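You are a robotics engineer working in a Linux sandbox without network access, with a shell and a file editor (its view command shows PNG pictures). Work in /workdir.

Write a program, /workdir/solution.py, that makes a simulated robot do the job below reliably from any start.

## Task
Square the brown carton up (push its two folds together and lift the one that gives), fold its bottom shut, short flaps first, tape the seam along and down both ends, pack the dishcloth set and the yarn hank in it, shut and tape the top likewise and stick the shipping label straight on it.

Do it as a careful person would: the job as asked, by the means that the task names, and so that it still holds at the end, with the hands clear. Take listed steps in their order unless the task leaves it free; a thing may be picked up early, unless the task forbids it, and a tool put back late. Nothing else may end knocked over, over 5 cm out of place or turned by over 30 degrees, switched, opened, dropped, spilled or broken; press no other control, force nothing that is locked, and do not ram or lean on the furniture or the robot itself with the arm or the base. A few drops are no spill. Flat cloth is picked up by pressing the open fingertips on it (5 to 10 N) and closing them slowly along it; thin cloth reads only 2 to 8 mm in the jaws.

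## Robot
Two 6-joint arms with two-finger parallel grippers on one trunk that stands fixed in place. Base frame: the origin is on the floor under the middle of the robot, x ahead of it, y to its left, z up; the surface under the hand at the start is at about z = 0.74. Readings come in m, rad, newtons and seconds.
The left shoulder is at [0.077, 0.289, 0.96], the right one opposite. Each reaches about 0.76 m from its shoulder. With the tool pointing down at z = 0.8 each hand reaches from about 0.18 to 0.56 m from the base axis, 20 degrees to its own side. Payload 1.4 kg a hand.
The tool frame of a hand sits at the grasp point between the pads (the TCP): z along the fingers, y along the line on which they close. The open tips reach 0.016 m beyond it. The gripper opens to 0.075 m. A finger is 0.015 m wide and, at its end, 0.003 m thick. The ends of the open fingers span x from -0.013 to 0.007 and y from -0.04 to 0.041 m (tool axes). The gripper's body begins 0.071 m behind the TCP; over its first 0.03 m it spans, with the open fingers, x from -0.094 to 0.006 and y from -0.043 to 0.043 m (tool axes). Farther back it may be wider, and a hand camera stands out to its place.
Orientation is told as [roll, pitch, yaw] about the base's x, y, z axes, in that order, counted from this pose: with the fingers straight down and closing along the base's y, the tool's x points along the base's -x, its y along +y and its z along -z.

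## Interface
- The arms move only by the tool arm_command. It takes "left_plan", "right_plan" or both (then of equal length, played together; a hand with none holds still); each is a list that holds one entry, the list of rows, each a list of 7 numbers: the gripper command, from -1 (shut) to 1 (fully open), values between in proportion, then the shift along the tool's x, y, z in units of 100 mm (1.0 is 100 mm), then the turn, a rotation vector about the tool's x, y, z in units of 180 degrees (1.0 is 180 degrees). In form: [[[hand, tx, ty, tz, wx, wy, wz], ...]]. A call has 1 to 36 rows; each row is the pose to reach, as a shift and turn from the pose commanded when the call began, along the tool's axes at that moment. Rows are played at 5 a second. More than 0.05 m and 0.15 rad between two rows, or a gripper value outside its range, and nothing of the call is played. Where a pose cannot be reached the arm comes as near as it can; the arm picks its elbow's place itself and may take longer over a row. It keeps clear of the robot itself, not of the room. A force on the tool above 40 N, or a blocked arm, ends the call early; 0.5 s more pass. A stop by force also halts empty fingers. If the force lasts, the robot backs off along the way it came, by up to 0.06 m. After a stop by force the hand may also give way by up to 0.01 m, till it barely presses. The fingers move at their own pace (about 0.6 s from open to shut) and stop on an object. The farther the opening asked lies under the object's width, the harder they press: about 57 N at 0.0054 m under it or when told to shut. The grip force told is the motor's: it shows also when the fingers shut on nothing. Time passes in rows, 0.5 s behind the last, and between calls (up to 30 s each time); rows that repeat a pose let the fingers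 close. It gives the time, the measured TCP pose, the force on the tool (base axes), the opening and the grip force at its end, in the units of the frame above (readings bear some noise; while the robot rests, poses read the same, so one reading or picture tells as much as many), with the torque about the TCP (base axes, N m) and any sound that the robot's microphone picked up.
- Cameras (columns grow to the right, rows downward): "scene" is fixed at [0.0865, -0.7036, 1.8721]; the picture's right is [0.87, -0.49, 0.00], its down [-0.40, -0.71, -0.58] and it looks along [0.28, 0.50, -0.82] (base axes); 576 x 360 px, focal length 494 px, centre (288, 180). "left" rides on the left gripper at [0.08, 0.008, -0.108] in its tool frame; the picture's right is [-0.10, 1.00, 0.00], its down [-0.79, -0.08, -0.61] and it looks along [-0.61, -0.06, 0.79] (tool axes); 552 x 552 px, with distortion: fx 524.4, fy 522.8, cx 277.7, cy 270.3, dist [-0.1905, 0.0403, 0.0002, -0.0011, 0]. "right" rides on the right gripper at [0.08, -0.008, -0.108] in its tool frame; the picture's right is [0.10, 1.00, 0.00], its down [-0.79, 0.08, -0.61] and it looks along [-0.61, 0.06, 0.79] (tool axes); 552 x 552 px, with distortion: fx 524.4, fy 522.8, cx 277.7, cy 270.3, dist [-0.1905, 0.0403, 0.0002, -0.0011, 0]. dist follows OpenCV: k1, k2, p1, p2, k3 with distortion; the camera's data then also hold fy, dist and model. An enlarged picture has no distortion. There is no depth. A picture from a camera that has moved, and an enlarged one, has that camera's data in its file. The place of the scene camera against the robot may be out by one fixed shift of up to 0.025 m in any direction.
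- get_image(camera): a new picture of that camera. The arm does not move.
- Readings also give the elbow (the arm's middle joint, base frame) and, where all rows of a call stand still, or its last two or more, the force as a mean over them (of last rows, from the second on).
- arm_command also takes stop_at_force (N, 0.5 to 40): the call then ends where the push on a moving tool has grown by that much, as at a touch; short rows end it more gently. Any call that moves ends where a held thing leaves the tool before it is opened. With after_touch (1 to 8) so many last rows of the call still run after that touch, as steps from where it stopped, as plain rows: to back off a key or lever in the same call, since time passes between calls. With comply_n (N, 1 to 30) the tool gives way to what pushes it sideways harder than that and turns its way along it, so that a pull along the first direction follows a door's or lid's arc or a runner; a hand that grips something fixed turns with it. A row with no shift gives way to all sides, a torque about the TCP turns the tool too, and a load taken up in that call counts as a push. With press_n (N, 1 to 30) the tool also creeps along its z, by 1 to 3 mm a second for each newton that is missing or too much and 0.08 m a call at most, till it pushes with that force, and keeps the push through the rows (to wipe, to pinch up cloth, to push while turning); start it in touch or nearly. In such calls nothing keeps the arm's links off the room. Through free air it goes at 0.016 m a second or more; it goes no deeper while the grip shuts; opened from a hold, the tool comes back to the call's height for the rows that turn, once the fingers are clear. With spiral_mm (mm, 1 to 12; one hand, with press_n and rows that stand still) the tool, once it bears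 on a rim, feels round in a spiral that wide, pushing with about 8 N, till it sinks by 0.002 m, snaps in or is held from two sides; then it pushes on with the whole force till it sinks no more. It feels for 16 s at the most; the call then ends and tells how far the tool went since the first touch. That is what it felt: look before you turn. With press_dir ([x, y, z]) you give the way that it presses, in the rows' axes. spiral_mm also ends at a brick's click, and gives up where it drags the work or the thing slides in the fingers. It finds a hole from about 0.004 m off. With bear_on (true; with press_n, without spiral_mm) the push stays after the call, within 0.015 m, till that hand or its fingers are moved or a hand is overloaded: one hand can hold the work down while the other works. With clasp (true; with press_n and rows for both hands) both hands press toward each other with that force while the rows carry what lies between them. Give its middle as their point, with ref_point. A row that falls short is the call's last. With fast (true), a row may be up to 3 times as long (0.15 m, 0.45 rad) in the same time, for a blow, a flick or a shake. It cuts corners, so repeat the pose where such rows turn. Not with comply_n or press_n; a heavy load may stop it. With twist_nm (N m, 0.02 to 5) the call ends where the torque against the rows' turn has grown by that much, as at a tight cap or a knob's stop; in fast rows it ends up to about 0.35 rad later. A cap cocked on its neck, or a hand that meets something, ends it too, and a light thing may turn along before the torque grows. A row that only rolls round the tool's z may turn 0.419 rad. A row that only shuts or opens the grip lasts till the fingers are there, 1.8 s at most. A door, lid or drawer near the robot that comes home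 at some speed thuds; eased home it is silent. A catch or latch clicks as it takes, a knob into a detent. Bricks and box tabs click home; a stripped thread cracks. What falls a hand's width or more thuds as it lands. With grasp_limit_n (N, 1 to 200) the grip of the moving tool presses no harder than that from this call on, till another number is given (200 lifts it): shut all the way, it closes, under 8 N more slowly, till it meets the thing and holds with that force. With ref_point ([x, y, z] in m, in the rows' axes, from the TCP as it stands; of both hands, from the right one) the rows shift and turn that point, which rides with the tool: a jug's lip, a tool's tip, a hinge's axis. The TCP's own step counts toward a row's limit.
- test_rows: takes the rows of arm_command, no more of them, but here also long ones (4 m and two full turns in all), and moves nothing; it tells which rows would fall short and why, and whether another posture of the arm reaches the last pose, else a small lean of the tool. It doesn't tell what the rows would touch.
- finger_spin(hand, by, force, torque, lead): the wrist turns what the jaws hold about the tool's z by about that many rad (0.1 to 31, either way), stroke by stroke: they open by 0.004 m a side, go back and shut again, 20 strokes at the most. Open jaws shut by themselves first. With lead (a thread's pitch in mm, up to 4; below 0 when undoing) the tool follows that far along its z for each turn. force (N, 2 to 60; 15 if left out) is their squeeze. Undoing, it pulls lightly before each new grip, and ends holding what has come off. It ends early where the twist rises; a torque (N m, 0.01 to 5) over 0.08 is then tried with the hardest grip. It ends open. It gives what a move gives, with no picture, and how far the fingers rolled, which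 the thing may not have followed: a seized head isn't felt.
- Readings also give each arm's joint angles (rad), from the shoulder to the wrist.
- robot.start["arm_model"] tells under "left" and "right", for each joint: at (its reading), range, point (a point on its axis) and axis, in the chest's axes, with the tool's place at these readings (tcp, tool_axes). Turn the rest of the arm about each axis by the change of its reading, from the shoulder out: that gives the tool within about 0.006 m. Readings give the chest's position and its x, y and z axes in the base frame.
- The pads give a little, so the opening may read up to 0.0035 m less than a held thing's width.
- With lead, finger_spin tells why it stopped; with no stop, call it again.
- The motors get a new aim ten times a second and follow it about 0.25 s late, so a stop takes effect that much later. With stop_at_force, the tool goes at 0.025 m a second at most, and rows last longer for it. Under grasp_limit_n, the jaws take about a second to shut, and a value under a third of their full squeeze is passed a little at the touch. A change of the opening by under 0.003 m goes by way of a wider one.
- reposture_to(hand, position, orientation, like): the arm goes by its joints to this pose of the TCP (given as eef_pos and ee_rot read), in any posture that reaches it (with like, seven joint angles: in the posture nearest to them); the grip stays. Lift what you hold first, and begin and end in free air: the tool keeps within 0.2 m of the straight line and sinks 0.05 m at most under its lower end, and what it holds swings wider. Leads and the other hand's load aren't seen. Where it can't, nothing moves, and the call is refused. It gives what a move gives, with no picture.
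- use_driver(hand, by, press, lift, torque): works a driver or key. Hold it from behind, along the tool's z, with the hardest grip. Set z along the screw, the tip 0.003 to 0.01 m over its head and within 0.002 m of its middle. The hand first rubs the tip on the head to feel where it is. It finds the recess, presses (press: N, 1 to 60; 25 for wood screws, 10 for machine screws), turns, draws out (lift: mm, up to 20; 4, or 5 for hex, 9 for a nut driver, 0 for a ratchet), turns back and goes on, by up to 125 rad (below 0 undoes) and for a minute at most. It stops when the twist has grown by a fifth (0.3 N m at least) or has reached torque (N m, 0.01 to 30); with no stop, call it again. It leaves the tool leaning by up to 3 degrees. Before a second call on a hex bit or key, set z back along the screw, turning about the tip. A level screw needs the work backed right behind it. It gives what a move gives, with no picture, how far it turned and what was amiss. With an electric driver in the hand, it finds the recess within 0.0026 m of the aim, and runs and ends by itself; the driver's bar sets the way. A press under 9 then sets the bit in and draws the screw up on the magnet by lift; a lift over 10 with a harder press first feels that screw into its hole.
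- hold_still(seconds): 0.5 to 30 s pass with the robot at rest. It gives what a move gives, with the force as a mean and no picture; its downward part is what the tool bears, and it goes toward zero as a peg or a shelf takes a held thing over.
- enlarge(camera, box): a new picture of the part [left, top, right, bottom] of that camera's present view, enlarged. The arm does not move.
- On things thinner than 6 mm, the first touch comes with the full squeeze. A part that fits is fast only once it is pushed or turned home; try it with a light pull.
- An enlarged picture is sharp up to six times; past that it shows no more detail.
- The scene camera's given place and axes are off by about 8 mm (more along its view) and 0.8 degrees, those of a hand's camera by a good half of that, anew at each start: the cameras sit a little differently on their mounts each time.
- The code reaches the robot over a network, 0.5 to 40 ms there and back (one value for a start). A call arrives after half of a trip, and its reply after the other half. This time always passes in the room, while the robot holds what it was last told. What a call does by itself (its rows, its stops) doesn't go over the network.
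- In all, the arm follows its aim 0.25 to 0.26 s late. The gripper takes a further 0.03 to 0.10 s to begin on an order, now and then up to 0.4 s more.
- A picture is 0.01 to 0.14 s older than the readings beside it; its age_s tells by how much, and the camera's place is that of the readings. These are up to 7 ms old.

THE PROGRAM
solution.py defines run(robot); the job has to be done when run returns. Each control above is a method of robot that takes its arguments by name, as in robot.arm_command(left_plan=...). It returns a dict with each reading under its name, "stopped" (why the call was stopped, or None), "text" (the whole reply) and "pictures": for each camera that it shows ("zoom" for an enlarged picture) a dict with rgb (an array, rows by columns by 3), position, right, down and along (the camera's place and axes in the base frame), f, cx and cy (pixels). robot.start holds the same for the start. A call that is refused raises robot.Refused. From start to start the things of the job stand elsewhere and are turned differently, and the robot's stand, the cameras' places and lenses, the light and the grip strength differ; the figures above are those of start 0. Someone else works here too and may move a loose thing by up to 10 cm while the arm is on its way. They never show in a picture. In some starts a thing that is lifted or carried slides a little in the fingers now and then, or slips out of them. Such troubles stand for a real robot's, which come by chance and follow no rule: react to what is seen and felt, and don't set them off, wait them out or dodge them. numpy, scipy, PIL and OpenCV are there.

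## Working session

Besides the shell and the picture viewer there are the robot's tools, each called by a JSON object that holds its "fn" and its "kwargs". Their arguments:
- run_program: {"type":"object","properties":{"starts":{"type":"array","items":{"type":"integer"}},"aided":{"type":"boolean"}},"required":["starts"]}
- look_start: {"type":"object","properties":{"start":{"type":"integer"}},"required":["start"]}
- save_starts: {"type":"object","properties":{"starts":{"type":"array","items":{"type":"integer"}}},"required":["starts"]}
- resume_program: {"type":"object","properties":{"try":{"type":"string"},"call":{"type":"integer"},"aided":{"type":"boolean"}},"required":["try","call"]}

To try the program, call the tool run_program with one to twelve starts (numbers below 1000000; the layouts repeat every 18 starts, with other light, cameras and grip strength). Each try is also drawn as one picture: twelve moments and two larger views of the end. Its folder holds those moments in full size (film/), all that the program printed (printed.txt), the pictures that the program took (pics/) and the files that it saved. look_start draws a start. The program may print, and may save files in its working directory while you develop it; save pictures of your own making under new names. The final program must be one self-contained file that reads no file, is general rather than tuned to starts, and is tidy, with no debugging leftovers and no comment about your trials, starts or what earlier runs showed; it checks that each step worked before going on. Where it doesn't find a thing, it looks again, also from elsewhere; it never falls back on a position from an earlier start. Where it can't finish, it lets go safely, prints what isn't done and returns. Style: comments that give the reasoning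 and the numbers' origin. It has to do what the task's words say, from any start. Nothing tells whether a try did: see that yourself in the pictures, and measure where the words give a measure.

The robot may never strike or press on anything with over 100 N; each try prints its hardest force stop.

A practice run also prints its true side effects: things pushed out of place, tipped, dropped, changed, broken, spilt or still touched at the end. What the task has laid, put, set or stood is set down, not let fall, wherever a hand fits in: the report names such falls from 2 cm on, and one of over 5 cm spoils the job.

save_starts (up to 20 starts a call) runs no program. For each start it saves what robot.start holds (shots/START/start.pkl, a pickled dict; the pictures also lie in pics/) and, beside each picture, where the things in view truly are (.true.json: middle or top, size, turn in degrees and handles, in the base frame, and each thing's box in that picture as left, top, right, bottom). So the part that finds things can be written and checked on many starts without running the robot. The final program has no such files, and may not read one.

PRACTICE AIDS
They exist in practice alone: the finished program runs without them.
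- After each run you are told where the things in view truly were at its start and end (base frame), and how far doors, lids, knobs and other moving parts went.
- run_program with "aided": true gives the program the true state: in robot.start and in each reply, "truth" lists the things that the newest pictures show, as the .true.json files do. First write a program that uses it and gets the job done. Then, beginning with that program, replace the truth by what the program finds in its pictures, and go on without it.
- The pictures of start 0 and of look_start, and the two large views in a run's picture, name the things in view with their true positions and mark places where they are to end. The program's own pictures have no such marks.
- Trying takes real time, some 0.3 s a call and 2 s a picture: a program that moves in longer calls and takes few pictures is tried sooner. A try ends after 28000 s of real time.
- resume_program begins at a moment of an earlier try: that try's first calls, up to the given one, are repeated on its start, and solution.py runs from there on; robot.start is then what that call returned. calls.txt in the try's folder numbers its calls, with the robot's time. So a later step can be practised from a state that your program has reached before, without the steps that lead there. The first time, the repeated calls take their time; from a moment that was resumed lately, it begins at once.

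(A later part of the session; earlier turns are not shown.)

```bash
cd /workdir && wc -l src/*.py && cat src/1_geometry.py src/2_arms.py
```

```text
   264 src/1_geometry.py
   291 src/2_arms.py
   100 src/3_things.py
   238 src/4_sight.py
   331 src/5_bench.py
   156 src/6_handling.py
   285 src/7_carton.py
   141 src/8_tape.py
   150 src/9_job.py
   192 src/x0.py
  2148 total
"""Make up a flat carton, tape its bottom, pack it, tape its top and label it.

Lengths are in metres and forces in newtons. Joint angles are in radians, all
other angles in degrees. A pose is a 4 x 4 matrix in the base frame.
"""
import re
from dataclasses import dataclass
from functools import partial
from itertools import product

import cv2
import numpy as np
from scipy.optimize import least_squares, minimize
from scipy.spatial import cKDTree
from scipy.spatial.transform import Rotation

LEFT, RIGHT = "left", "right"
SIDE = {LEFT: 1, RIGHT: -1}
TABLE = 0.74
WIDE = 0.075  # the jaws' full opening


class Setback(Exception):
    """A step did not have the effect that it should have had."""


# ------------------------------------------------------------------ geometry

def at(x=0.0, y=0.0, z=0.0):
    pose = np.eye(4)
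    pose[:3, 3] = x, y, z
    return pose


def about(axis, degrees):
    """A turn about a coordinate axis; an array of angles gives a stack."""
    angle = np.radians(degrees)
    pose = np.zeros(angle.shape + (4, 4)) + np.eye(4)
    i, j = (axis + 1) % 3, (axis + 2) % 3
    pose[..., i, i] = pose[..., j, j] = np.cos(angle)
    pose[..., j, i] = np.sin(angle)
    pose[..., i, j] = -np.sin(angle)
    return pose


def rx(degrees):
    return about(0, degrees)


def ry(degrees):
    return about(1, degrees)


def rz(degrees):
    return about(2, degrees)


inverse = np.linalg.inv


def length(vectors):
    return np.linalg.norm(vectors, axis=-1)


def apply(pose, points):
    return np.asarray(points, float) @ pose[:3, :3].T + pose[:3, 3]


def on_table(x, y, yaw=0.0):
    return at(x, y, TABLE) @ rz(yaw)


def yaw_of(pose):
    return np.degrees(np.arctan2(pose[1, 0], pose[0, 0]))


def wrap(degrees, period=360):
    return (degrees + period / 2) % period - period / 2


def apart(a, b):
    return length(a[:3, 3] - b[:3, 3])


def turn_between(a, b):
    """The rotation vector (rad) from pose a to pose b, in a's axes."""
    return Rotation.from_matrix(a[:3, :3].T @ b[:3, :3]).as_rotvec()


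def blend(a, b, share):
    pose = a + share * (b - a)
    step = Rotation.from_rotvec(share * turn_between(a, b))
    pose[:3, :3] = a[:3, :3] @ step.as_matrix()
    return pose


def nudged(shift, turn):
    """A pose from a shift and a rotation vector (rad)."""
    pose = at(*shift)
    pose[:3, :3] = Rotation.from_rotvec(turn).as_matrix()
    return pose


def corners(xs, ys, zs):
    return np.array(list(product(xs, ys, zs)), float)


DOWN = np.diag([-1.0, 1.0, -1.0, 1.0])  # the tool at roll = pitch = yaw = 0
TIP = np.array([-0.003, 0.0, 0.016])  # the middle of the fingers' ends


def tool_at(x, y, z, heading=0.0, lean=0.0, roll=0.0, spin=0.0):
    """The TCP's pose. From straight down, the fingers lean to point toward
    the heading, roll to point to its left, and spin about their own axis."""
    return at(x, y, z) @ rz(heading) @ ry(-lean) @ rx(roll) @ rz(spin) @ DOWN


def tips_at(*place, **angles):
    """As tool_at, but it is the fingers' ends that come to the place."""
    return tool_at(*place, **angles) @ at(*-TIP)


def from_end(hand, x, out, z, slant, lean=0.0, camera=1):
    """Fingers that come in from the hand's own end of the carton, slanted
    inward and closing across it, with their ends `out` from its middle. The
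    hand's camera is on the inner side (1) or the outer one (-1)."""
    side = SIDE[hand]
    return tips_at(x, side * out, z, lean=lean, roll=-side * slant,
                   spin=90 * side * camera)


# ------------------------------------------------------------- the arm model

# Link lengths and joint ranges are those of robot.start["arm_model"].
LOWEST = np.array([-2.583, -1.536, 0.035, -1.536, 0.035, -2.059])
HIGHEST = np.array([3.019, 2.059, 3.054, 1.536, 3.107, 2.059])
UPPER_ARM, FOREARM, FOREARM_RISE, WRIST = 0.264, 0.245, 0.06, 0.074
SHOULDER_OUT = 0.02
WRIST_TO_TCP = np.array([0.044, 0.0, 0.1663])
# Measured: a motor's torque over its deflection (N m / rad), and how far
# friction makes it trail its aim while it moves (rad).
STIFFNESS = np.array([80.0, 80.0, 80.0, 14.0, 12.0, 10.0])
TRAIL = np.array([0.006, 0.011, 0.010, 0.007, 0.009, 0.009])
# Measured with the cameras: what the readings miss. Behind the motors, the
# joints flex (rad / N m), have play (rad), and sag under a level link (rad).
FLEX = np.array([0.001, 0.001, 0.001, 0.008, 0.008, 0.008])
PLAY = np.array([0.0027, 0.0007, 0.0005, 0.0003, 0.0009, 0.0007])
SAG = np.array([0.008, 0.005, 0.009])


def mount(hand):
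    return np.array([0.06, 0.3 * SIDE[hand], 0.96])


def bearing(hand, point):
    """The direction from an arm's mount to a point."""
    x, y = point[:2] - mount(hand)[:2]
    return np.degrees(np.arctan2(y, x))


def links(hand, joints):
    """The poses of upper arm, forearm, wrist and tool."""
    side, q = SIDE[hand], np.degrees(np.moveaxis(joints, -1, 0))
    upper = at(*mount(hand)) @ rz(-side * q[0]) @ at(SHOULDER_OUT) @ ry(q[1])
    fore = upper @ at(z=UPPER_ARM) @ ry(q[2] - 90)
    wrist = fore @ at(FOREARM, 0, FOREARM_RISE) @ ry(q[3])
    tool = (wrist @ at(WRIST) @ rz(side * (q[4] - 90)) @ rx(-side * q[5])
            @ ry(90) @ at(*WRIST_TO_TCP))
    return upper, fore, wrist, tool


def tool_of(hand, joints):
    return links(hand, joints)[3]


def joints_of(hand, poses, zero=0.0):
    """The joint angles for poses, and how far (rad) they stay from the limits
    of range and reach; that is negative for a pose out of reach. The limits
    hold both for the joints and for their readings, which are `zero` less."""
    side, poses = SIDE[hand], np.asarray(poses)
    centre = poses[..., :3, 3] - poses[..., :3, :3] @ WRIST_TO_TCP
    x, y, z = np.moveaxis(centre - mount(hand), -1, 0)
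    swing = np.arctan2(y, x)
    rest = rz(-np.degrees(swing)) @ poses @ ry(-90)
    pitch = np.arctan2(-rest[..., 2, 0], rest[..., 0, 0])
    yaw = np.arcsin(np.clip(rest[..., 1, 0], -1, 1))
    roll = np.arctan2(-rest[..., 1, 2], rest[..., 1, 1])
    out = np.hypot(x, y) - SHOULDER_OUT - WRIST * np.cos(pitch)
    up = z + WRIST * np.sin(pitch)
    a, b, span = UPPER_ARM, np.hypot(FOREARM, FOREARM_RISE), np.hypot(out, up)
    bend = np.arccos(np.clip((span**2 - a**2 - b**2) / (2 * a * b), -1, 1))
    shoulder = (np.arctan2(out, up)
                - np.arctan2(b * np.sin(bend), a + b * np.cos(bend)))
    elbow = bend + np.arctan2(FOREARM_RISE, FOREARM)
    joints = np.stack([-side * swing, shoulder, elbow,
                       pitch - shoulder - elbow + np.pi / 2,
                       np.pi / 2 + side * yaw, -side * roll], -1)
    spare = np.minimum(joints - LOWEST - np.maximum(zero, 0),
                       HIGHEST + np.minimum(zero, 0) - joints).min(-1)
    return joints, np.minimum(spare, 10 * (a + b - span))


def torques(hand, joints, point, force):
    """The joint torques with which a point of the tool exerts a force."""
    nudge = 1e-5
    tools = tool_of(hand, joints + nudge * np.eye(7, 6))
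    places = (tools @ np.append(point, 1))[:, :3]
    return (places[:6] - places[6]) @ force / nudge


# The arm's bulk as balls (x, y, z, radius) on its links, from the gripper's
# given spans and from pictures of the arm. A finger is a wedge.
UPPER_ARM_BALLS = [(0, 0, z, 0.045) for z in (0.1, 0.155, 0.21, 0.264)]
FOREARM_BALLS = [(x, 0, 0.06, 0.04) for x in (0.03, 0.085, 0.14, 0.195, 0.245)]
WRIST_BALLS = [(0.03, 0, 0.04, 0.035), (0.074, 0, 0.06, 0.04)]
PALM_BALLS = (
    [(x, y, -0.088, 0.017) for x in (-0.012, -0.076) for y in (-0.03, 0, 0.03)]
    + [(-0.044, 0, z, 0.033) for z in (-0.115, -0.145, -0.175)]
    + [(0.015, 0, -0.11, 0.008), (0.045, 0, -0.11, 0.008),
       (0.08, 0, -0.11, 0.02)])
ARM_BALLS = len(UPPER_ARM_BALLS + FOREARM_BALLS + WRIST_BALLS + PALM_BALLS)
FINGER_BALLS = np.array(
    [(-0.003, 0.002, 0.012, 0.004), (-0.006, 0.002, -0.005, 0.006)]
    + [(x, 0.005, -0.028, 0.008) for x in (-0.003, -0.022)]
    + [(x, 0.01, -0.05, 0.011) for x in (-0.005, -0.028, -0.05)]
    + [(x, 0.016, -0.07, 0.014) for x in (-0.008, -0.033, -0.058, -0.082)])


def finger_balls(opening):
    finger = FINGER_BALLS + (0, opening / 2, 0, 0)
    return np.vstack([finger, finger * (1, -1, 1, 1)])


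def place_balls(poses, balls):
    """Balls given in a frame, at each of that frame's poses."""
    balls = np.asarray(balls, float)
    points = np.column_stack([balls[:, :3], np.ones(len(balls))])
    placed = points @ np.swapaxes(poses, -1, -2)
    placed[..., 3] = balls[:, 3]
    return placed


@dataclass
class Block:
    """A box in a frame of its own, between two opposite corners."""
    frame: np.ndarray
    low: tuple
    high: tuple

    def distance(self, points):
        """How far points are outside of it (negative inside)."""
        local = apply(inverse(self.frame), points)
        beyond = np.maximum(self.low - local, local - self.high)
        return length(np.maximum(beyond, 0)) + np.minimum(beyond.max(-1), 0)

    def gap(self, balls):
        return (self.distance(balls[..., :3]) - balls[..., 3]).min(-1)


def gap_between(balls, others):
    spans = length(balls[..., :, None, :3] - others[..., None, :, :3])
    return (spans - balls[..., :, None, 3] - others[..., None, :, 3]).min((-2, -1))


# -------------------------------------------------------------------- motion

ROWS_PER_SECOND, ROWS_PER_CALL = 5, 36
ROW_SHIFT, ROW_TURN = 0.047, 0.14  # just inside what one row may do
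AIR = 0.03  # kept round a travelling arm: it covers sag and cut corners


@dataclass
class Load:
    """What a hand holds, in the tool's axes."""
    balls: tuple = ()
    weight: float = 0.0
    middle: tuple = (0.0, 0.0, 0.0)
    contact: tuple = (0.0, 0.0, 0.0)  # where the hand's push acts


class Arms:
    """Moves the arms. They are soft, so a push is had by commanding each
    joint as far beyond its aim as the torque for that push deflects it."""

    def __init__(self, robot):
        self.robot, self.reply = robot, robot.start
        self.zero = {hand: np.zeros(6) for hand in SIDE}  # joints at reading 0
        self.shift = dict.fromkeys(SIDE, at())  # of the mounts, from the model's
        self.sense = {hand: np.zeros(6) for hand in SIDE}  # their last way
        self.torque = {hand: np.zeros(6) for hand in SIDE}
        self.push = {hand: np.zeros(3) for hand in SIDE}
        self.aim = {hand: self.pose(hand) for hand in SIDE}
        self.sent = {hand: self.reading(hand) for hand in SIDE}
        self.home = {hand: self.joints(hand) for hand in SIDE}
        self.unsure = set(SIDE)  # hands whose commanded pose is only guessed
        self.jaws = {hand: WIDE for hand in SIDE}
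        self.load = {hand: Load() for hand in SIDE}
        self.heard = ""
        self.chance = np.random.default_rng(0)
        # The obstacles by name. The robot's own are the beam under the arms
        # (as far out as test_rows keeps the hands), its mast and the mounts.
        self.room = {
            "table": [Block(at(), (-1, -2, 0), (2, 2, TABLE))],
            "robot": [Block(at(), (-0.3, -0.5, 0), (0.145, 0.5, 0.9)),
                      Block(at(), (-0.3, -0.1, 0), (0.03, 0.1, 2))]
            + [Block(at(*mount(hand)), (-0.05, -0.05, -0.1), (0.05, 0.05, 0.0))
               for hand in SIDE]}

    # ---- readings

    def reading(self, hand):
        roll, pitch, yaw = np.degrees(self.reply[hand + "_ee_rot"])
        return (at(*self.reply[hand + "_eef_pos"])
                @ rz(yaw) @ ry(pitch) @ rx(roll) @ DOWN)

    def unread(self, hand, joints):
        """How far the joints truly are beyond their readings."""
        sag = np.r_[0, SAG * np.sin(np.cumsum(joints[1:4])), 0, 0]
        return (self.zero[hand] + sag - FLEX * self.torque[hand]
                - PLAY * self.sense[hand])

    def corrected(self, hand, reading):
        joints = joints_of(hand, reading)[0]
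        return self.shift[hand] @ tool_of(hand, joints + self.unread(hand, joints))

    def pose(self, hand):
        return self.corrected(hand, self.reading(hand))

    def solve(self, hand, poses):
        """As joints_of, for the arm as it has been calibrated."""
        return joints_of(hand, inverse(self.shift[hand]) @ poses, self.zero[hand])

    def adjust(self, hand, zero, shift):
        joints = self.solve(hand, self.aim[hand])[0]
        self.zero[hand] = self.zero[hand] + zero
        self.shift[hand] = self.shift[hand] @ shift
        self.aim[hand] = self.shift[hand] @ tool_of(hand, joints + zero)

    def tips(self, hand, frame=at()):
        """Where the fingers' ends are, in a frame."""
        return apply(inverse(frame) @ self.pose(hand), TIP)

    def opening(self, hand):
        return self.reply[hand + "_gripper_width"]

    def joints(self, hand):
        return joints_of(hand, self.aim[hand])[0]

    # ---- straight moves

    def move(self, paths=None, push=None, jaws=None, speed=0.12, dwell=0.0):
        """Take hands along poses (as many for one as for the other) while
        their pushes change to the given ones. A hand that moves and is given
        no push ends with none."""
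        paths, push, jaws = dict(paths or {}), dict(push or {}), jaws or {}
        self.jaws.update(jaws)
        for hand in {*push, *jaws} - set(paths):
            paths[hand] = self.aim[hand]
            push.setdefault(hand, self.push[hand])
        count = max(np.size(path) // 16 for path in paths.values())
        stops = {hand: zip(np.broadcast_to(path, (count, 4, 4)).copy(),
                           np.zeros((count, 3)) + push.get(hand, 0.0))
                 for hand, path in paths.items()}
        rows = [{hand: (self.aim[hand], self.push[hand]) for hand in paths}]
        for _ in range(count):
            goal = {hand: next(stops[hand]) for hand in paths}
            rows += self._subdivide(rows[-1], goal, speed)
        rows += rows[-1:] * round(dwell * ROWS_PER_SECOND)
        commands = [{hand: self._command(hand, *row[hand]) for hand in paths}
                    for row in rows[1:]]
        self._run(commands)

    def _run(self, commands, jolts=1):
        """Play commands. A fingertip that chatters can trip the force limit for
        an instant, so after one such jolt the rest is played all the same."""
        rows = [{hand: self.sent[hand] for hand in commands[0]}]
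        for goal in commands:
            last = rows[-1]
            steps = 1 + int(max(
                max(apart(last[h], goal[h]) / ROW_SHIFT,
                    length(turn_between(last[h], goal[h])) / ROW_TURN) for h in goal))
            rows += [{h: blend(last[h], goal[h], (i + 1) / steps) for h in goal}
                     for i in range(steps)]
        for first in range(1, len(rows), ROWS_PER_CALL):
            self._play(rows[first:first + ROWS_PER_CALL])
            stopped = self.reply["stopped"]
            if not stopped:
                continue
            row = re.search(r"row (\d+)", stopped)
            if jolts and row:
                return self._run(rows[min(first + int(row[1]), len(rows)) - 1:], jolts - 1)
            for hand in rows[0]:
                self.aim[hand], self.push[hand] = self.pose(hand), np.zeros(3)
            raise Setback(stopped)

    def lower(self, hand, depth):
        """Go down, by a depth at most, till something holds the hand up."""
        for _ in range(round(depth / 0.008)):
            self.move({hand: at(z=-0.008) @ self.aim[hand]})
            if self.pose(hand)[2, 3] > self.aim[hand][2, 3] + 0.005:
                return True
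        return False

    def shut(self, hand, force):
        """Shut a hand on something, pressing no harder than a force."""
        self.jaws[hand] = 0
        self._play([{hand: self.sent[hand]}] * 7, grasp_limit_n=force)

    @staticmethod
    def _subdivide(start, goal, speed):
        """Rows that keep to the speed, to 0.12 rad and to 3 N a row."""
        ends = {hand: start[hand] + goal[hand] for hand in goal}
        steps = 1 + int(max(
            max(apart(a, b) * ROWS_PER_SECOND / speed,
                length(turn_between(a, b)) / 0.12, length(g - f) / 3)
            for a, f, b, g in ends.values()))
        return [{hand: (blend(a, b, share), f + share * (g - f))
                 for hand, (a, f, b, g) in ends.items()}
                for share in np.arange(1, steps + 1) / steps]

    def _command(self, hand, pose, push):
        """The pose to command so that the hand gets to `pose` and pushes."""
        (before, joints), load = self.solve(hand, [self.aim[hand], pose])[0], self.load[hand]
        moved = (joints - before) / TRAIL
        self.sense[hand] = np.clip(self.sense[hand] + 1.5 * moved, -1, 1)
        self.aim[hand], self.push[hand] = pose, push
        self.torque[hand] = (torques(hand, joints, load.contact, push)
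                             + torques(hand, joints, load.middle, (0, 0, load.weight)))
        joints = (joints - self.unread(hand, joints) + TRAIL * self.sense[hand]
                  + self.torque[hand] / STIFFNESS)
        return tool_of(hand, np.clip(joints, LOWEST + 0.003, HIGHEST - 0.003))

    def _play(self, commands, **options):
        plans = {}
        for hand in commands[0]:
            start, grip = self.sent[hand], 2 * self.jaws[hand] / WIDE - 1
            plans[hand + "_plan"] = [[
                np.r_[grip, 10 * (inverse(start) @ row[hand])[:3, 3],
                      turn_between(start, row[hand]) / np.pi].tolist()
                for row in commands]]
        self.reply = self.robot.arm_command(**plans, **options)
        self.sent.update(commands[-1])
        self.heard += str(self.reply.get("heard", ""))
        for hand in commands[0]:
            short = f"{hand} hand out of reach" in self.reply["text"]
            if short or self.reply["stopped"]:
                self.unsure.add(hand)
            if self.reply["stopped"]:
                self.sent[hand] = self.reading(hand)

    def _anchor(self, hand):
        """Rows count from the commanded pose, which no reading tells. Only
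        reposture_to sets it outright, so it is sent where the hand is."""
        pose, reading = self.pose(hand), self.reading(hand)
        try:
            self.reply = self.robot.reposture_to(
                hand=hand, position=list(self.reply[hand + "_eef_pos"]),
                orientation=list(self.reply[hand + "_ee_rot"]),
                like=list(self.reply[hand + "_joint angles"]))
        except self.robot.Refused:
            return
        self.aim[hand], self.sent[hand] = pose, reading
        self.unsure.discard(hand)

    # ---- keeping clear

    def bulk(self, hand, joints=None, opening=None):
        """The balls of an arm, then those of its fingers and its load, for one
        posture or many."""
        frames = links(hand, self.joints(hand) if joints is None else joints)
        opening = self.jaws[hand] if opening is None else opening
        held = [*PALM_BALLS, *finger_balls(opening), *self.load[hand].balls]
        parts = UPPER_ARM_BALLS, FOREARM_BALLS, WRIST_BALLS, held
        return np.concatenate(list(map(place_balls, frames, parts)), -2)

    def gaps(self, hand, joints, opening=None, touching=()):
        """The air between an arm and each obstacle. Its fingers and its load
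        do not count against what they are meant to be touching, and the other
        arm does not count at all if it is named as "arm" there."""
        balls = self.bulk(hand, joints, opening)
        gaps = [block.gap(balls[..., :ARM_BALLS if name in touching else None, :])
                for name, blocks in self.room.items() for block in blocks]
        if "arm" not in touching:
            other = RIGHT if hand == LEFT else LEFT
            gaps.append(gap_between(balls, self.bulk(other)))
        return np.stack(gaps, -1)

    def ease(self, hand, poses, opening=None, touching=()):
        """How easily an arm takes all of these poses: 1 with 0.3 rad in every
        joint and 0.03 m of air to spare, below 0 if it cannot take them."""
        joints = joints_of(hand, poses)[0]
        ease = min(self.solve(hand, poses)[1].min() / 0.3, 1)
        if ease < -1:
            return ease - 10
        return min(ease, self.gaps(hand, joints, opening, touching).min() / AIR)

    def choose(self, hand, options, poses_of, opening=None, touching=(),
               cost=lambda *option: 0.0):
        """The option (a tuple) whose poses come easiest, less their cost."""
        def merit(option):
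            poses = poses_of(*option)
            return self.ease(hand, poses, opening, touching) - cost(*option)
        return max(options, key=merit)

    def travel(self, hand, pose, opening=None):
        """Go to a pose through free air, by the joints and round obstacles."""
        if hand in self.unsure:
            self._anchor(hand)
        opening = self.jaws[hand] if opening is None else opening
        goal = np.clip(joints_of(hand, pose)[0], LOWEST, HIGHEST)
        route = self._route(hand, goal, max(opening, self.jaws[hand]))
        self.move({hand: tool_of(hand, route)}, jaws={hand: opening}, speed=0.22)

    def _route(self, hand, goal, opening):
        """The straight way if it is clear; else a detour, found by moving two
        waypoints about at random and keeping what improves it."""
        start = self.joints(hand)
        air = np.minimum(self.gaps(hand, np.array([start, goal]), opening), AIR)
        stride = np.array([0.08, 0.08, 0.08, 0.11, 0.11, 0.11])  # rad a row

        def rate(waypoints):
            stops = [start, *waypoints, goal]
            route = np.vstack([
                np.linspace(a, b, 2 + int(length((b - a) / stride)))[1:]
                for a, b in zip(stops, stops[1:])])
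            # Where it is tight at an end, the air asked for grows from there.
            grown = 0.004 * np.arange(len(route))[:, None]
            asked = np.minimum(air[0] + grown, air[1] + grown[::-1])
            lack = np.minimum(asked, AIR) - self.gaps(hand, route, opening)
            lack = max(lack.max() - 0.002, 0)
            way = length(np.diff(stops, axis=0) / stride).sum()
            return 5000 * lack + way, lack, route

        _, lack, route = rate([])
        if not lack:
            return route
        waypoints = np.linspace(start, goal, 4)[1:3]
        best, chance = rate(waypoints), self.chance
        for count in range(600):
            if count > 150 and not best[1]:
                break
            change = chance.normal(size=(chance.integers(1, 3), 6))
            change *= chance.choice([0.1, 0.3, 0.6]) * (chance.random(6) < 0.6)
            trial = np.clip(waypoints + change, ROAM_LOW, ROAM_HIGH)
            rated = rate(trial)
            if rated[0] < best[0]:
                best, waypoints = rated, trial
        return best[2]


# Detours stay in front of the robot, the only part of the room that is seen.
ROAM_LOW = np.array([-1.3, -0.6, 0.5, -1.45, 0.15, -2.0])
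ROAM_HIGH = np.array([1.3, 1.4, 2.8, 1.45, 3.0, 2.0])
```

```bash
cd /workdir && cat src/3_things.py src/4_sight.py
```

```text
# ---------------------------------------------------------------- the things

# The carton, as measured. Its frame lies on the table under the middle of its
# walls, with y along its length and pointing to the left.
LONG, BROAD, FLAP, BOARD = 0.22, 0.15, 0.075, 0.0035
END = LONG / 2 + BOARD  # from the middle to an end wall's outer face
SLOT = 0.109  # from the middle to a long flap's end
HINGE = 0.0765  # from the middle to a long flap's hinge
DEEP = 0.101  # a long wall, from hinge to hinge
TUBE = DEEP / 2 + FLAP  # half of the carton with all of its flaps straight
TOP_UP, BOTTOM_UP = 0.103, 0.178  # the height of the face that is being shut
TAPE = 0.024  # half of the tape's width


def tube(angle):
    """The carton on its side, its end walls at an angle to the table: 0 is
    flat, 90 square. Like every shape here, a list of convex parts."""
    lower = corners((-TUBE, TUBE), (-LONG / 2, LONG / 2), (0, BOARD))
    upper = lower + apply(rx(-angle), (0, -BROAD, 0)) + (0, 0, BOARD)
    return [lower, upper] + [
        apply(at(0, way * LONG / 2, BOARD) @ rx(-angle),
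              corners((BOARD - TUBE, TUBE - BOARD), (-BROAD, 0), (0, way * BOARD)))
        for way in (-1, 1)]


def lying_shut():
    """The square carton on its side, with its far flaps shut."""
    parts = [np.minimum(wall, (DEEP / 2, 1, 1)) for wall in tube(90)]
    return parts + [corners((DEEP / 2 + BOARD,), (-SLOT, SLOT), (BOARD, BROAD + BOARD))]


def standing(height, short=0.0, near=0.0, far=0.0):
    """The standing carton with its upper flaps folded in by these angles."""
    floor = corners((-HINGE, HINGE), (-SLOT, SLOT), (0,))
    parts = [floor] if height == TOP_UP else []
    for way, angle in ((-1, near), (1, far)):
        parts += [
            corners((way * (HINGE + 0.002),), (-SLOT, SLOT), (0, height - 0.002)),
            corners((-BROAD / 2, BROAD / 2), (way * END,), (BOARD, height - 0.006)),
            apply(at(way * HINGE, 0, height - 0.001) @ ry(-way * angle),
                  corners((-0.002, 0.002), (-SLOT, SLOT), (0, FLAP))),
            apply(at(0, way * (END - 0.002), height - 0.005) @ rx(way * short),
                  corners((-BROAD / 2, BROAD / 2), (-0.002, 0.002), (0, FLAP)))]
    return parts


def drum(x, y, radius, heights):
    angles = np.linspace(0, 2 * np.pi, 20, endpoint=False)
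    return np.array([(x + radius * np.cos(a), y + radius * np.sin(a), z)
                     for a in angles for z in heights])


@dataclass
class Thing:
    """Something that lies on the table, in a frame on the table."""
    hand: str  # the hand on whose side it is kept
    blocks: tuple  # boxes round it, each as two corners
    looks: tuple  # (colour, shape) pairs; the first one places it exactly
    symmetry: int = 360  # the turn after which it looks the same


FLAT, CLOTHS, YARN = "carton", "dishcloth set", "yarn hank"
GUN, LABEL = "tape gun", "label"
# The gun lies on its side plate; its x runs from the handle's middle to the nose.
ROLLER, ROLLER_RADIUS = (0.235, -0.0335, 0.029), 0.012
ROLL, ROLL_RADIUS = (0.13, 0.0255, 0.029), 0.054
# The label's half sizes and height. Its x runs from its free edge into the
# feeder, whose dark top shows on its other three sides.
LABEL_LONG, LABEL_BROAD, LABEL_HIGH = 0.057, 0.038, 0.075
FLAT_HIGH = 0.0125  # the flat carton's upper face
FOLD = -LONG / 2 - BROAD - 0.004  # the flat carton's right fold

THINGS = {
    FLAT: Thing(
        LEFT, [((-TUBE, FOLD, 0), (TUBE, END, FLAT_HIGH))],
        [("board", [np.vstack(tube(2))])]),
    CLOTHS: Thing(
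        LEFT, [((-0.095, -0.0275, 0), (0.095, 0.0275, 0.05))],
        [("mint", [corners((-0.095, 0.095), (-0.0275, 0.0275), (0.05,))]),
         ("wheels", [corners((0.012, 0.068), (-0.014, 0.014), (0.05,))])]),
    YARN: Thing(
        LEFT, [((-0.094, -0.026, 0), (0.094, 0.026, 0.052))],
        [("purple", [apply(at(z=0.026) @ ry(90), drum(0, 0, 0.022, ends))
                     for ends in ((-0.085, -0.022), (0.022, 0.085))])], 180),
    GUN: Thing(
        RIGHT, [((-0.06, -0.012, 0), (0.06, 0.012, 0.045)),
                ((0.06, -0.046, 0), (0.247, 0.08, 0.058))],
        [("red", [corners((-0.06, 0.06), (-0.011, 0.011), (0.015, 0.043))]),
         ("red", [drum(*ROLL[:2], 0.036, (0.055,))])]),
    LABEL: Thing(
        RIGHT, [((-0.036, -0.061, 0), (0.086, 0.061, LABEL_HIGH)),
                ((-LABEL_LONG, -LABEL_BROAD, 0.07), (0, LABEL_BROAD, LABEL_HIGH))],
        [("white", [corners((-LABEL_LONG, LABEL_LONG),
                            (-LABEL_BROAD, LABEL_BROAD), (LABEL_HIGH,))]),
         ("black", [corners(xs, ys, (LABEL_HIGH,)) for xs, ys in (
             ((-0.025, 0.08), (0.043, 0.056)), ((-0.025, 0.08), (-0.056, -0.043)),
             ((0.062, 0.08), (-0.05, 0.05)))])]),
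}


# --------------------------------------------------------------------- sight

def above(values, level, blur=0.03):
    """0 well below a level, 1 well above it."""
    return np.clip(0.5 + (values - level) / (2 * blur), 0, 1)


def disc(radius):
    size = 2 * max(int(round(radius)), 1) + 1
    return cv2.getStructuringElement(cv2.MORPH_ELLIPSE, (size, size))


def paint(size, outlines):
    """A mask of the convex hulls of these sets of pixel positions."""
    mask = np.zeros(size, np.uint8)
    for pixels in outlines:
        hull = cv2.convexHull(np.int32(16 * np.clip(pixels, -9999, 9999)))
        cv2.fillConvexPoly(mask, hull, 1, shift=4)
    return mask


def given_pose(picture):
    """The camera's frame (right, down, along) as the picture's data tell it."""
    axes = np.transpose([picture[key] for key in ("right", "down", "along")])
    return nudged(picture["position"], Rotation.from_matrix(axes).as_rotvec())


class View:
    """One picture. Colours are logarithms of channel ratios, counted from
    the green table's: that takes out the exposure and the colour cast."""

    def __init__(self, picture, pose, tint):
        rgb = picture["rgb"]
        self.size = rgb.shape[:2]
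        self.pose, self.origin, self.axes = pose, pose[:3, 3], pose[:3, :3].T
        self.focal = picture["f"]
        self.centre = np.array([picture["cx"], picture["cy"]])
        if "dist" in picture:
            lens = np.diag([self.focal, picture["fy"], 1.0])
            lens[:2, 2] = self.centre
            rgb = cv2.undistort(rgb, lens, np.array(picture["dist"], float))
        rgb = cv2.GaussianBlur(rgb.astype(np.float32), (0, 0), 1)
        r, g, b = np.moveaxis(np.log(rgb + 4), -1, 0)
        tones = np.stack([r - g, g - b, g], -1)
        green = (r - g < 0.05) & (abs(2 * g - r - b - 0.25) < 0.11) & (g > 4.2)
        enough = tint is None or green.mean() > 0.08
        self.tint = np.median(tones[green], 0) if enough else tint
        self.red, self.yellow, self.light = np.moveaxis(tones - self.tint, -1, 0)
        self.open = np.ones(self.size, np.float32)  # 0 where something hides it

    def pixels(self, points):
        local = (points - self.origin) @ self.axes.T
        depth = np.maximum(local[..., 2:], 0.02)
        return self.centre + self.focal * local[..., :2] / depth

    def scale(self, point):
        """Pixels to the metre at a point."""
        return self.focal / max((point - self.origin) @ self.axes[2], 0.02)

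    def hide(self, balls):
        for ball in balls:
            place = np.clip(self.pixels(ball[:3]), -9999, 9999)
            radius = (ball[3] + 0.012) * self.scale(ball[:3])
            cv2.circle(self.open, tuple(map(int, place)), int(radius), 0, -1)

    def colour(self, name):
        """How much each pixel has of a colour. Each level lies half way
        between that colour and its nearest neighbour in the scene."""
        red, yellow, light = self.red, self.yellow, self.light
        green = yellow - red  # shade and the light's warmth leave this alone
        grey = above(-green, 0.08) * above(-red, -0.24) * above(yellow, -0.42)
        if name == "table":
            return above(-abs(green), -0.1) * above(-red, -0.15) * above(light, -1.2)
        if name == "board":
            return (above(red + yellow, 0.32, 0.06) * above(red, 0.15)
                    * above(green, -0.3))
        if name == "tape":
            return above(red, 0.25) * above(yellow - 0.6 * red, 0.27)
        if name == "red":
            return above(-green, 0.5, 0.1) * above(red + yellow, 0.25)
        if name == "purple":
            return above(-yellow, 0.36, 0.06) * above(red, 0.16)
        if name == "black":
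            return grey * above(-light, 0.05, 0.1)
        if name == "white":
            found = grey * above(light, 0.0, 0.1)
        else:  # the lime and blue wheels on the dishcloth box
            found = np.maximum(above(green, 0.22) * above(-red, -0.05),
                               above(-red, 0.12) * above(-yellow, 0.2)) * above(light, -1.1, 0.1)
        if name == "mint":  # that box: a bluer green than the table, or glaring
            mint = (above(-yellow, 0.04, 0.02) * above(-red, -0.04, 0.02)
                    * above(green, -0.2) * above(light, -0.5, 0.1))
            found = np.max([found, mint, above(light + self.tint[2], 5.52, 0.01)], 0)
        # Print is closed over: its strokes and gaps are under 12 mm wide.
        depth = (TABLE - self.origin[2]) / min(self.axes[2, 2], -0.5)
        return cv2.morphologyEx(found, cv2.MORPH_CLOSE,
                                disc(min(0.006 * self.focal / depth, 14)))

    def sample(self, image, points, unseen=0.0):
        """An image's values where a grid of points is seen."""
        pixels = np.float32(self.pixels(points))
        values, seen = (cv2.remap(np.asarray(layer, np.float32), pixels, None,
                                  cv2.INTER_LINEAR) for layer in (image, self.open))
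        return values * seen + unseen * (1 - seen)

    def marks(self, sheet):
        """The printed marks on a sheet (a frame's y-z plane): where their rays
        meet it, and what they look like. The sheet is first mapped flat at
        1 mm a pixel, so that they look alike from everywhere."""
        ys, zs = np.arange(-0.28, 0.28, 0.001), np.arange(-0.03, 0.35, 0.001)
        grid = apply(sheet, corners((0,), ys, zs)).reshape(len(ys), len(zs), 3)
        flat = np.uint8(np.clip(160 + 110 * self.sample(self.light, grid), 0, 255))
        found, looks = cv2.SIFT_create(1500).detectAndCompute(flat, None)
        places = [(0, ys[0] + mark.pt[1] / 1000, zs[0] + mark.pt[0] / 1000)
                  for mark in found]
        return np.reshape(places, (-1, 3)), looks if found else np.zeros((0, 128), np.float32)

    def outline(self, frame, shape):
        return paint(self.size, [self.pixels(apply(frame, p)) for p in shape])

    def judge(self, frame, shape, image):
        """The share of a shape that can be seen, and the share of that which
        has the colour."""
        points = np.vstack([(2 * a + b) / 3 for part in shape for a in part for b in part])
        seen = self.outline(frame, shape) * self.open
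        return (self.sample(self.open, apply(frame, [points])).mean(),
                (seen * image).sum() / max(seen.sum(), 1))

    def overlap(self, frame, shape, image):
        """Intersection over union of a shape and the patches of a colour that
        it touches."""
        inside = self.outline(frame, shape) > 0
        _, labels = cv2.connectedComponents(np.uint8(image > 0.5))
        patches = np.isin(labels, labels[inside]) & (labels > 0)
        counted = (self.open > 0) & (patches | (self.light > -0.9))
        both, either = inside & patches & counted, (inside | patches) & counted
        return both.sum() / max(either.sum(), 1)

    def fit(self, frame, shape_of, image, angles=(), stride=0.01):
        """Shift and turn a frame on the table, and change the shape's angles,
        till the shape covers the most of a colour and the least else. Nearly
        black pixels (fingers, deep shade) count neither way."""
        worth = (image - (1 - image) * above(self.light, -0.9, 0.2)) * self.open
        worth = np.float32(worth).ravel()

        def unpack(x):
            moved = frame @ at(*x[:2] * stride) @ rz(400 * stride * x[2])
            return moved, np.add(angles, 10 * x[3:])

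        def cost(x):
            moved, bent = unpack(x)
            return -worth @ self.outline(moved, shape_of(*bent)).ravel()

        x = np.zeros(3 + len(angles))
        for size in (1.5, -1.0, 0.4):
            simplex = x + size * np.eye(len(x) + 1, len(x))
            x = minimize(cost, x, method="Nelder-Mead", options={
                "initial_simplex": simplex, "xatol": 0.03, "fatol": 1e9}).x
        return unpack(x)

    def search(self, thing, middle, reach):
        """The best place for a thing within a reach of a point: its colours
        are mapped as from above, and its plan is tried at every turn."""
        cell = 0.004
        half = int(length(np.array(thing.blocks)[..., :2]).max() / cell) + 5
        steps = cell * np.arange(-half - int(reach / cell), half + int(reach / cell) + 1)
        maps = []
        for name, shape in thing.looks:
            height = TABLE + np.vstack(shape)[:, 2].mean()
            grid = np.stack(np.broadcast_arrays(
                middle[0] + steps, middle[1] + steps[:, None], height), -1)
            maps.append(self.sample(self.colour(name), grid, unseen=0.2))
        best = -np.inf, None
        for yaw in range(0, thing.symmetry, 8):
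            score = 0
            for plan, (_, shape) in zip(maps, thing.looks):
                inner = paint((2 * half + 1,) * 2, [
                    half + apply(rz(yaw), part)[:, :2] / cell for part in shape])
                rim = cv2.dilate(inner, disc(5)) - cv2.dilate(inner, disc(1))
                stencil = np.float32(inner / inner.sum() - 0.6 * rim / rim.sum())
                score = score + cv2.matchTemplate(plan, stencil, cv2.TM_CCORR)
            _, top, _, (i, j) = cv2.minMaxLoc(score)
            if top > best[0]:
                best = top, on_table(middle[0] + steps[i + half],
                                     middle[1] + steps[j + half], yaw)
        return best[1]

    def snap(self, frame, top):
        """Bring a box onto the long edges in its picture. Its top is lighter
        than all round it; a side that faces the camera also shows a lower edge."""
        x, y, z = top.max(0)
        edge = corners(np.linspace(-x, x, 30), (y,), (z,))

        def step(frame, edge):
            points = apply(frame, [edge - (0, 0.002, 0), edge + (0, 0.002, 0)])
            inner, outer = self.sample(self.light, points, unseen=-9)
            return (inner - outer)[np.minimum(inner, outer) > -1.2]

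        def contrast(frame):
            total = 0
            for half in (frame, frame @ rz(180)):
                total += np.clip(step(half, edge), -0.1, 0.2).sum()
                if apply(inverse(half), self.origin)[1] > 2 * y:
                    total += np.minimum(abs(step(half, edge * (1, 1, 0))), 0.1).sum()
            return total

        shifts = sorted(np.arange(-0.03, 0.03, 0.0015), key=abs)
        return max((frame @ at(y=shift) @ rz(turn)
                    for shift, turn in product(shifts, range(-10, 11))), key=contrast)

    def find(self, name, middle, reach):
        """A thing's frame, or None if it does not show near a point."""
        thing = THINGS[name]
        colour, shape = thing.looks[0]
        frame = self.search(thing, middle, reach)
        if name == CLOTHS:  # its colour is too near the table's to place it by
            frame = self.snap(frame, shape[0])
        else:
            frame, _ = self.fit(frame, lambda: shape, self.colour(colour), stride=0.005)
        if name == FLAT:
            frame = self._by_slots(frame)
        seen, match = np.transpose([self.judge(frame, shape, self.colour(colour))
                                    for colour, shape in thing.looks])
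        right = seen[0] > 0.3 and match[0] > 0.5 and all(match[seen > 0.3] > 0.2)
        return frame if right else None

    def _by_slots(self, frame):
        """The flat carton's outline fits both ways round. The dark slots
        between its flaps tell which: they are nearer to the left fold."""
        def darkest(frame):
            xs = np.r_[-0.115:-0.06:12j, 0.06:0.115:12j]
            ys = LONG / 2 - BROAD + np.linspace(-0.015, 0.015, 21)
            points = apply(frame, corners(xs, ys, (0.012,))).reshape(24, 21, 3)
            light = self.sample(self.light, points)
            return np.mean(light.min(1) - np.median(light, 1))
        return min(frame, frame @ at(y=-BROAD) @ rz(180), key=darkest)
```

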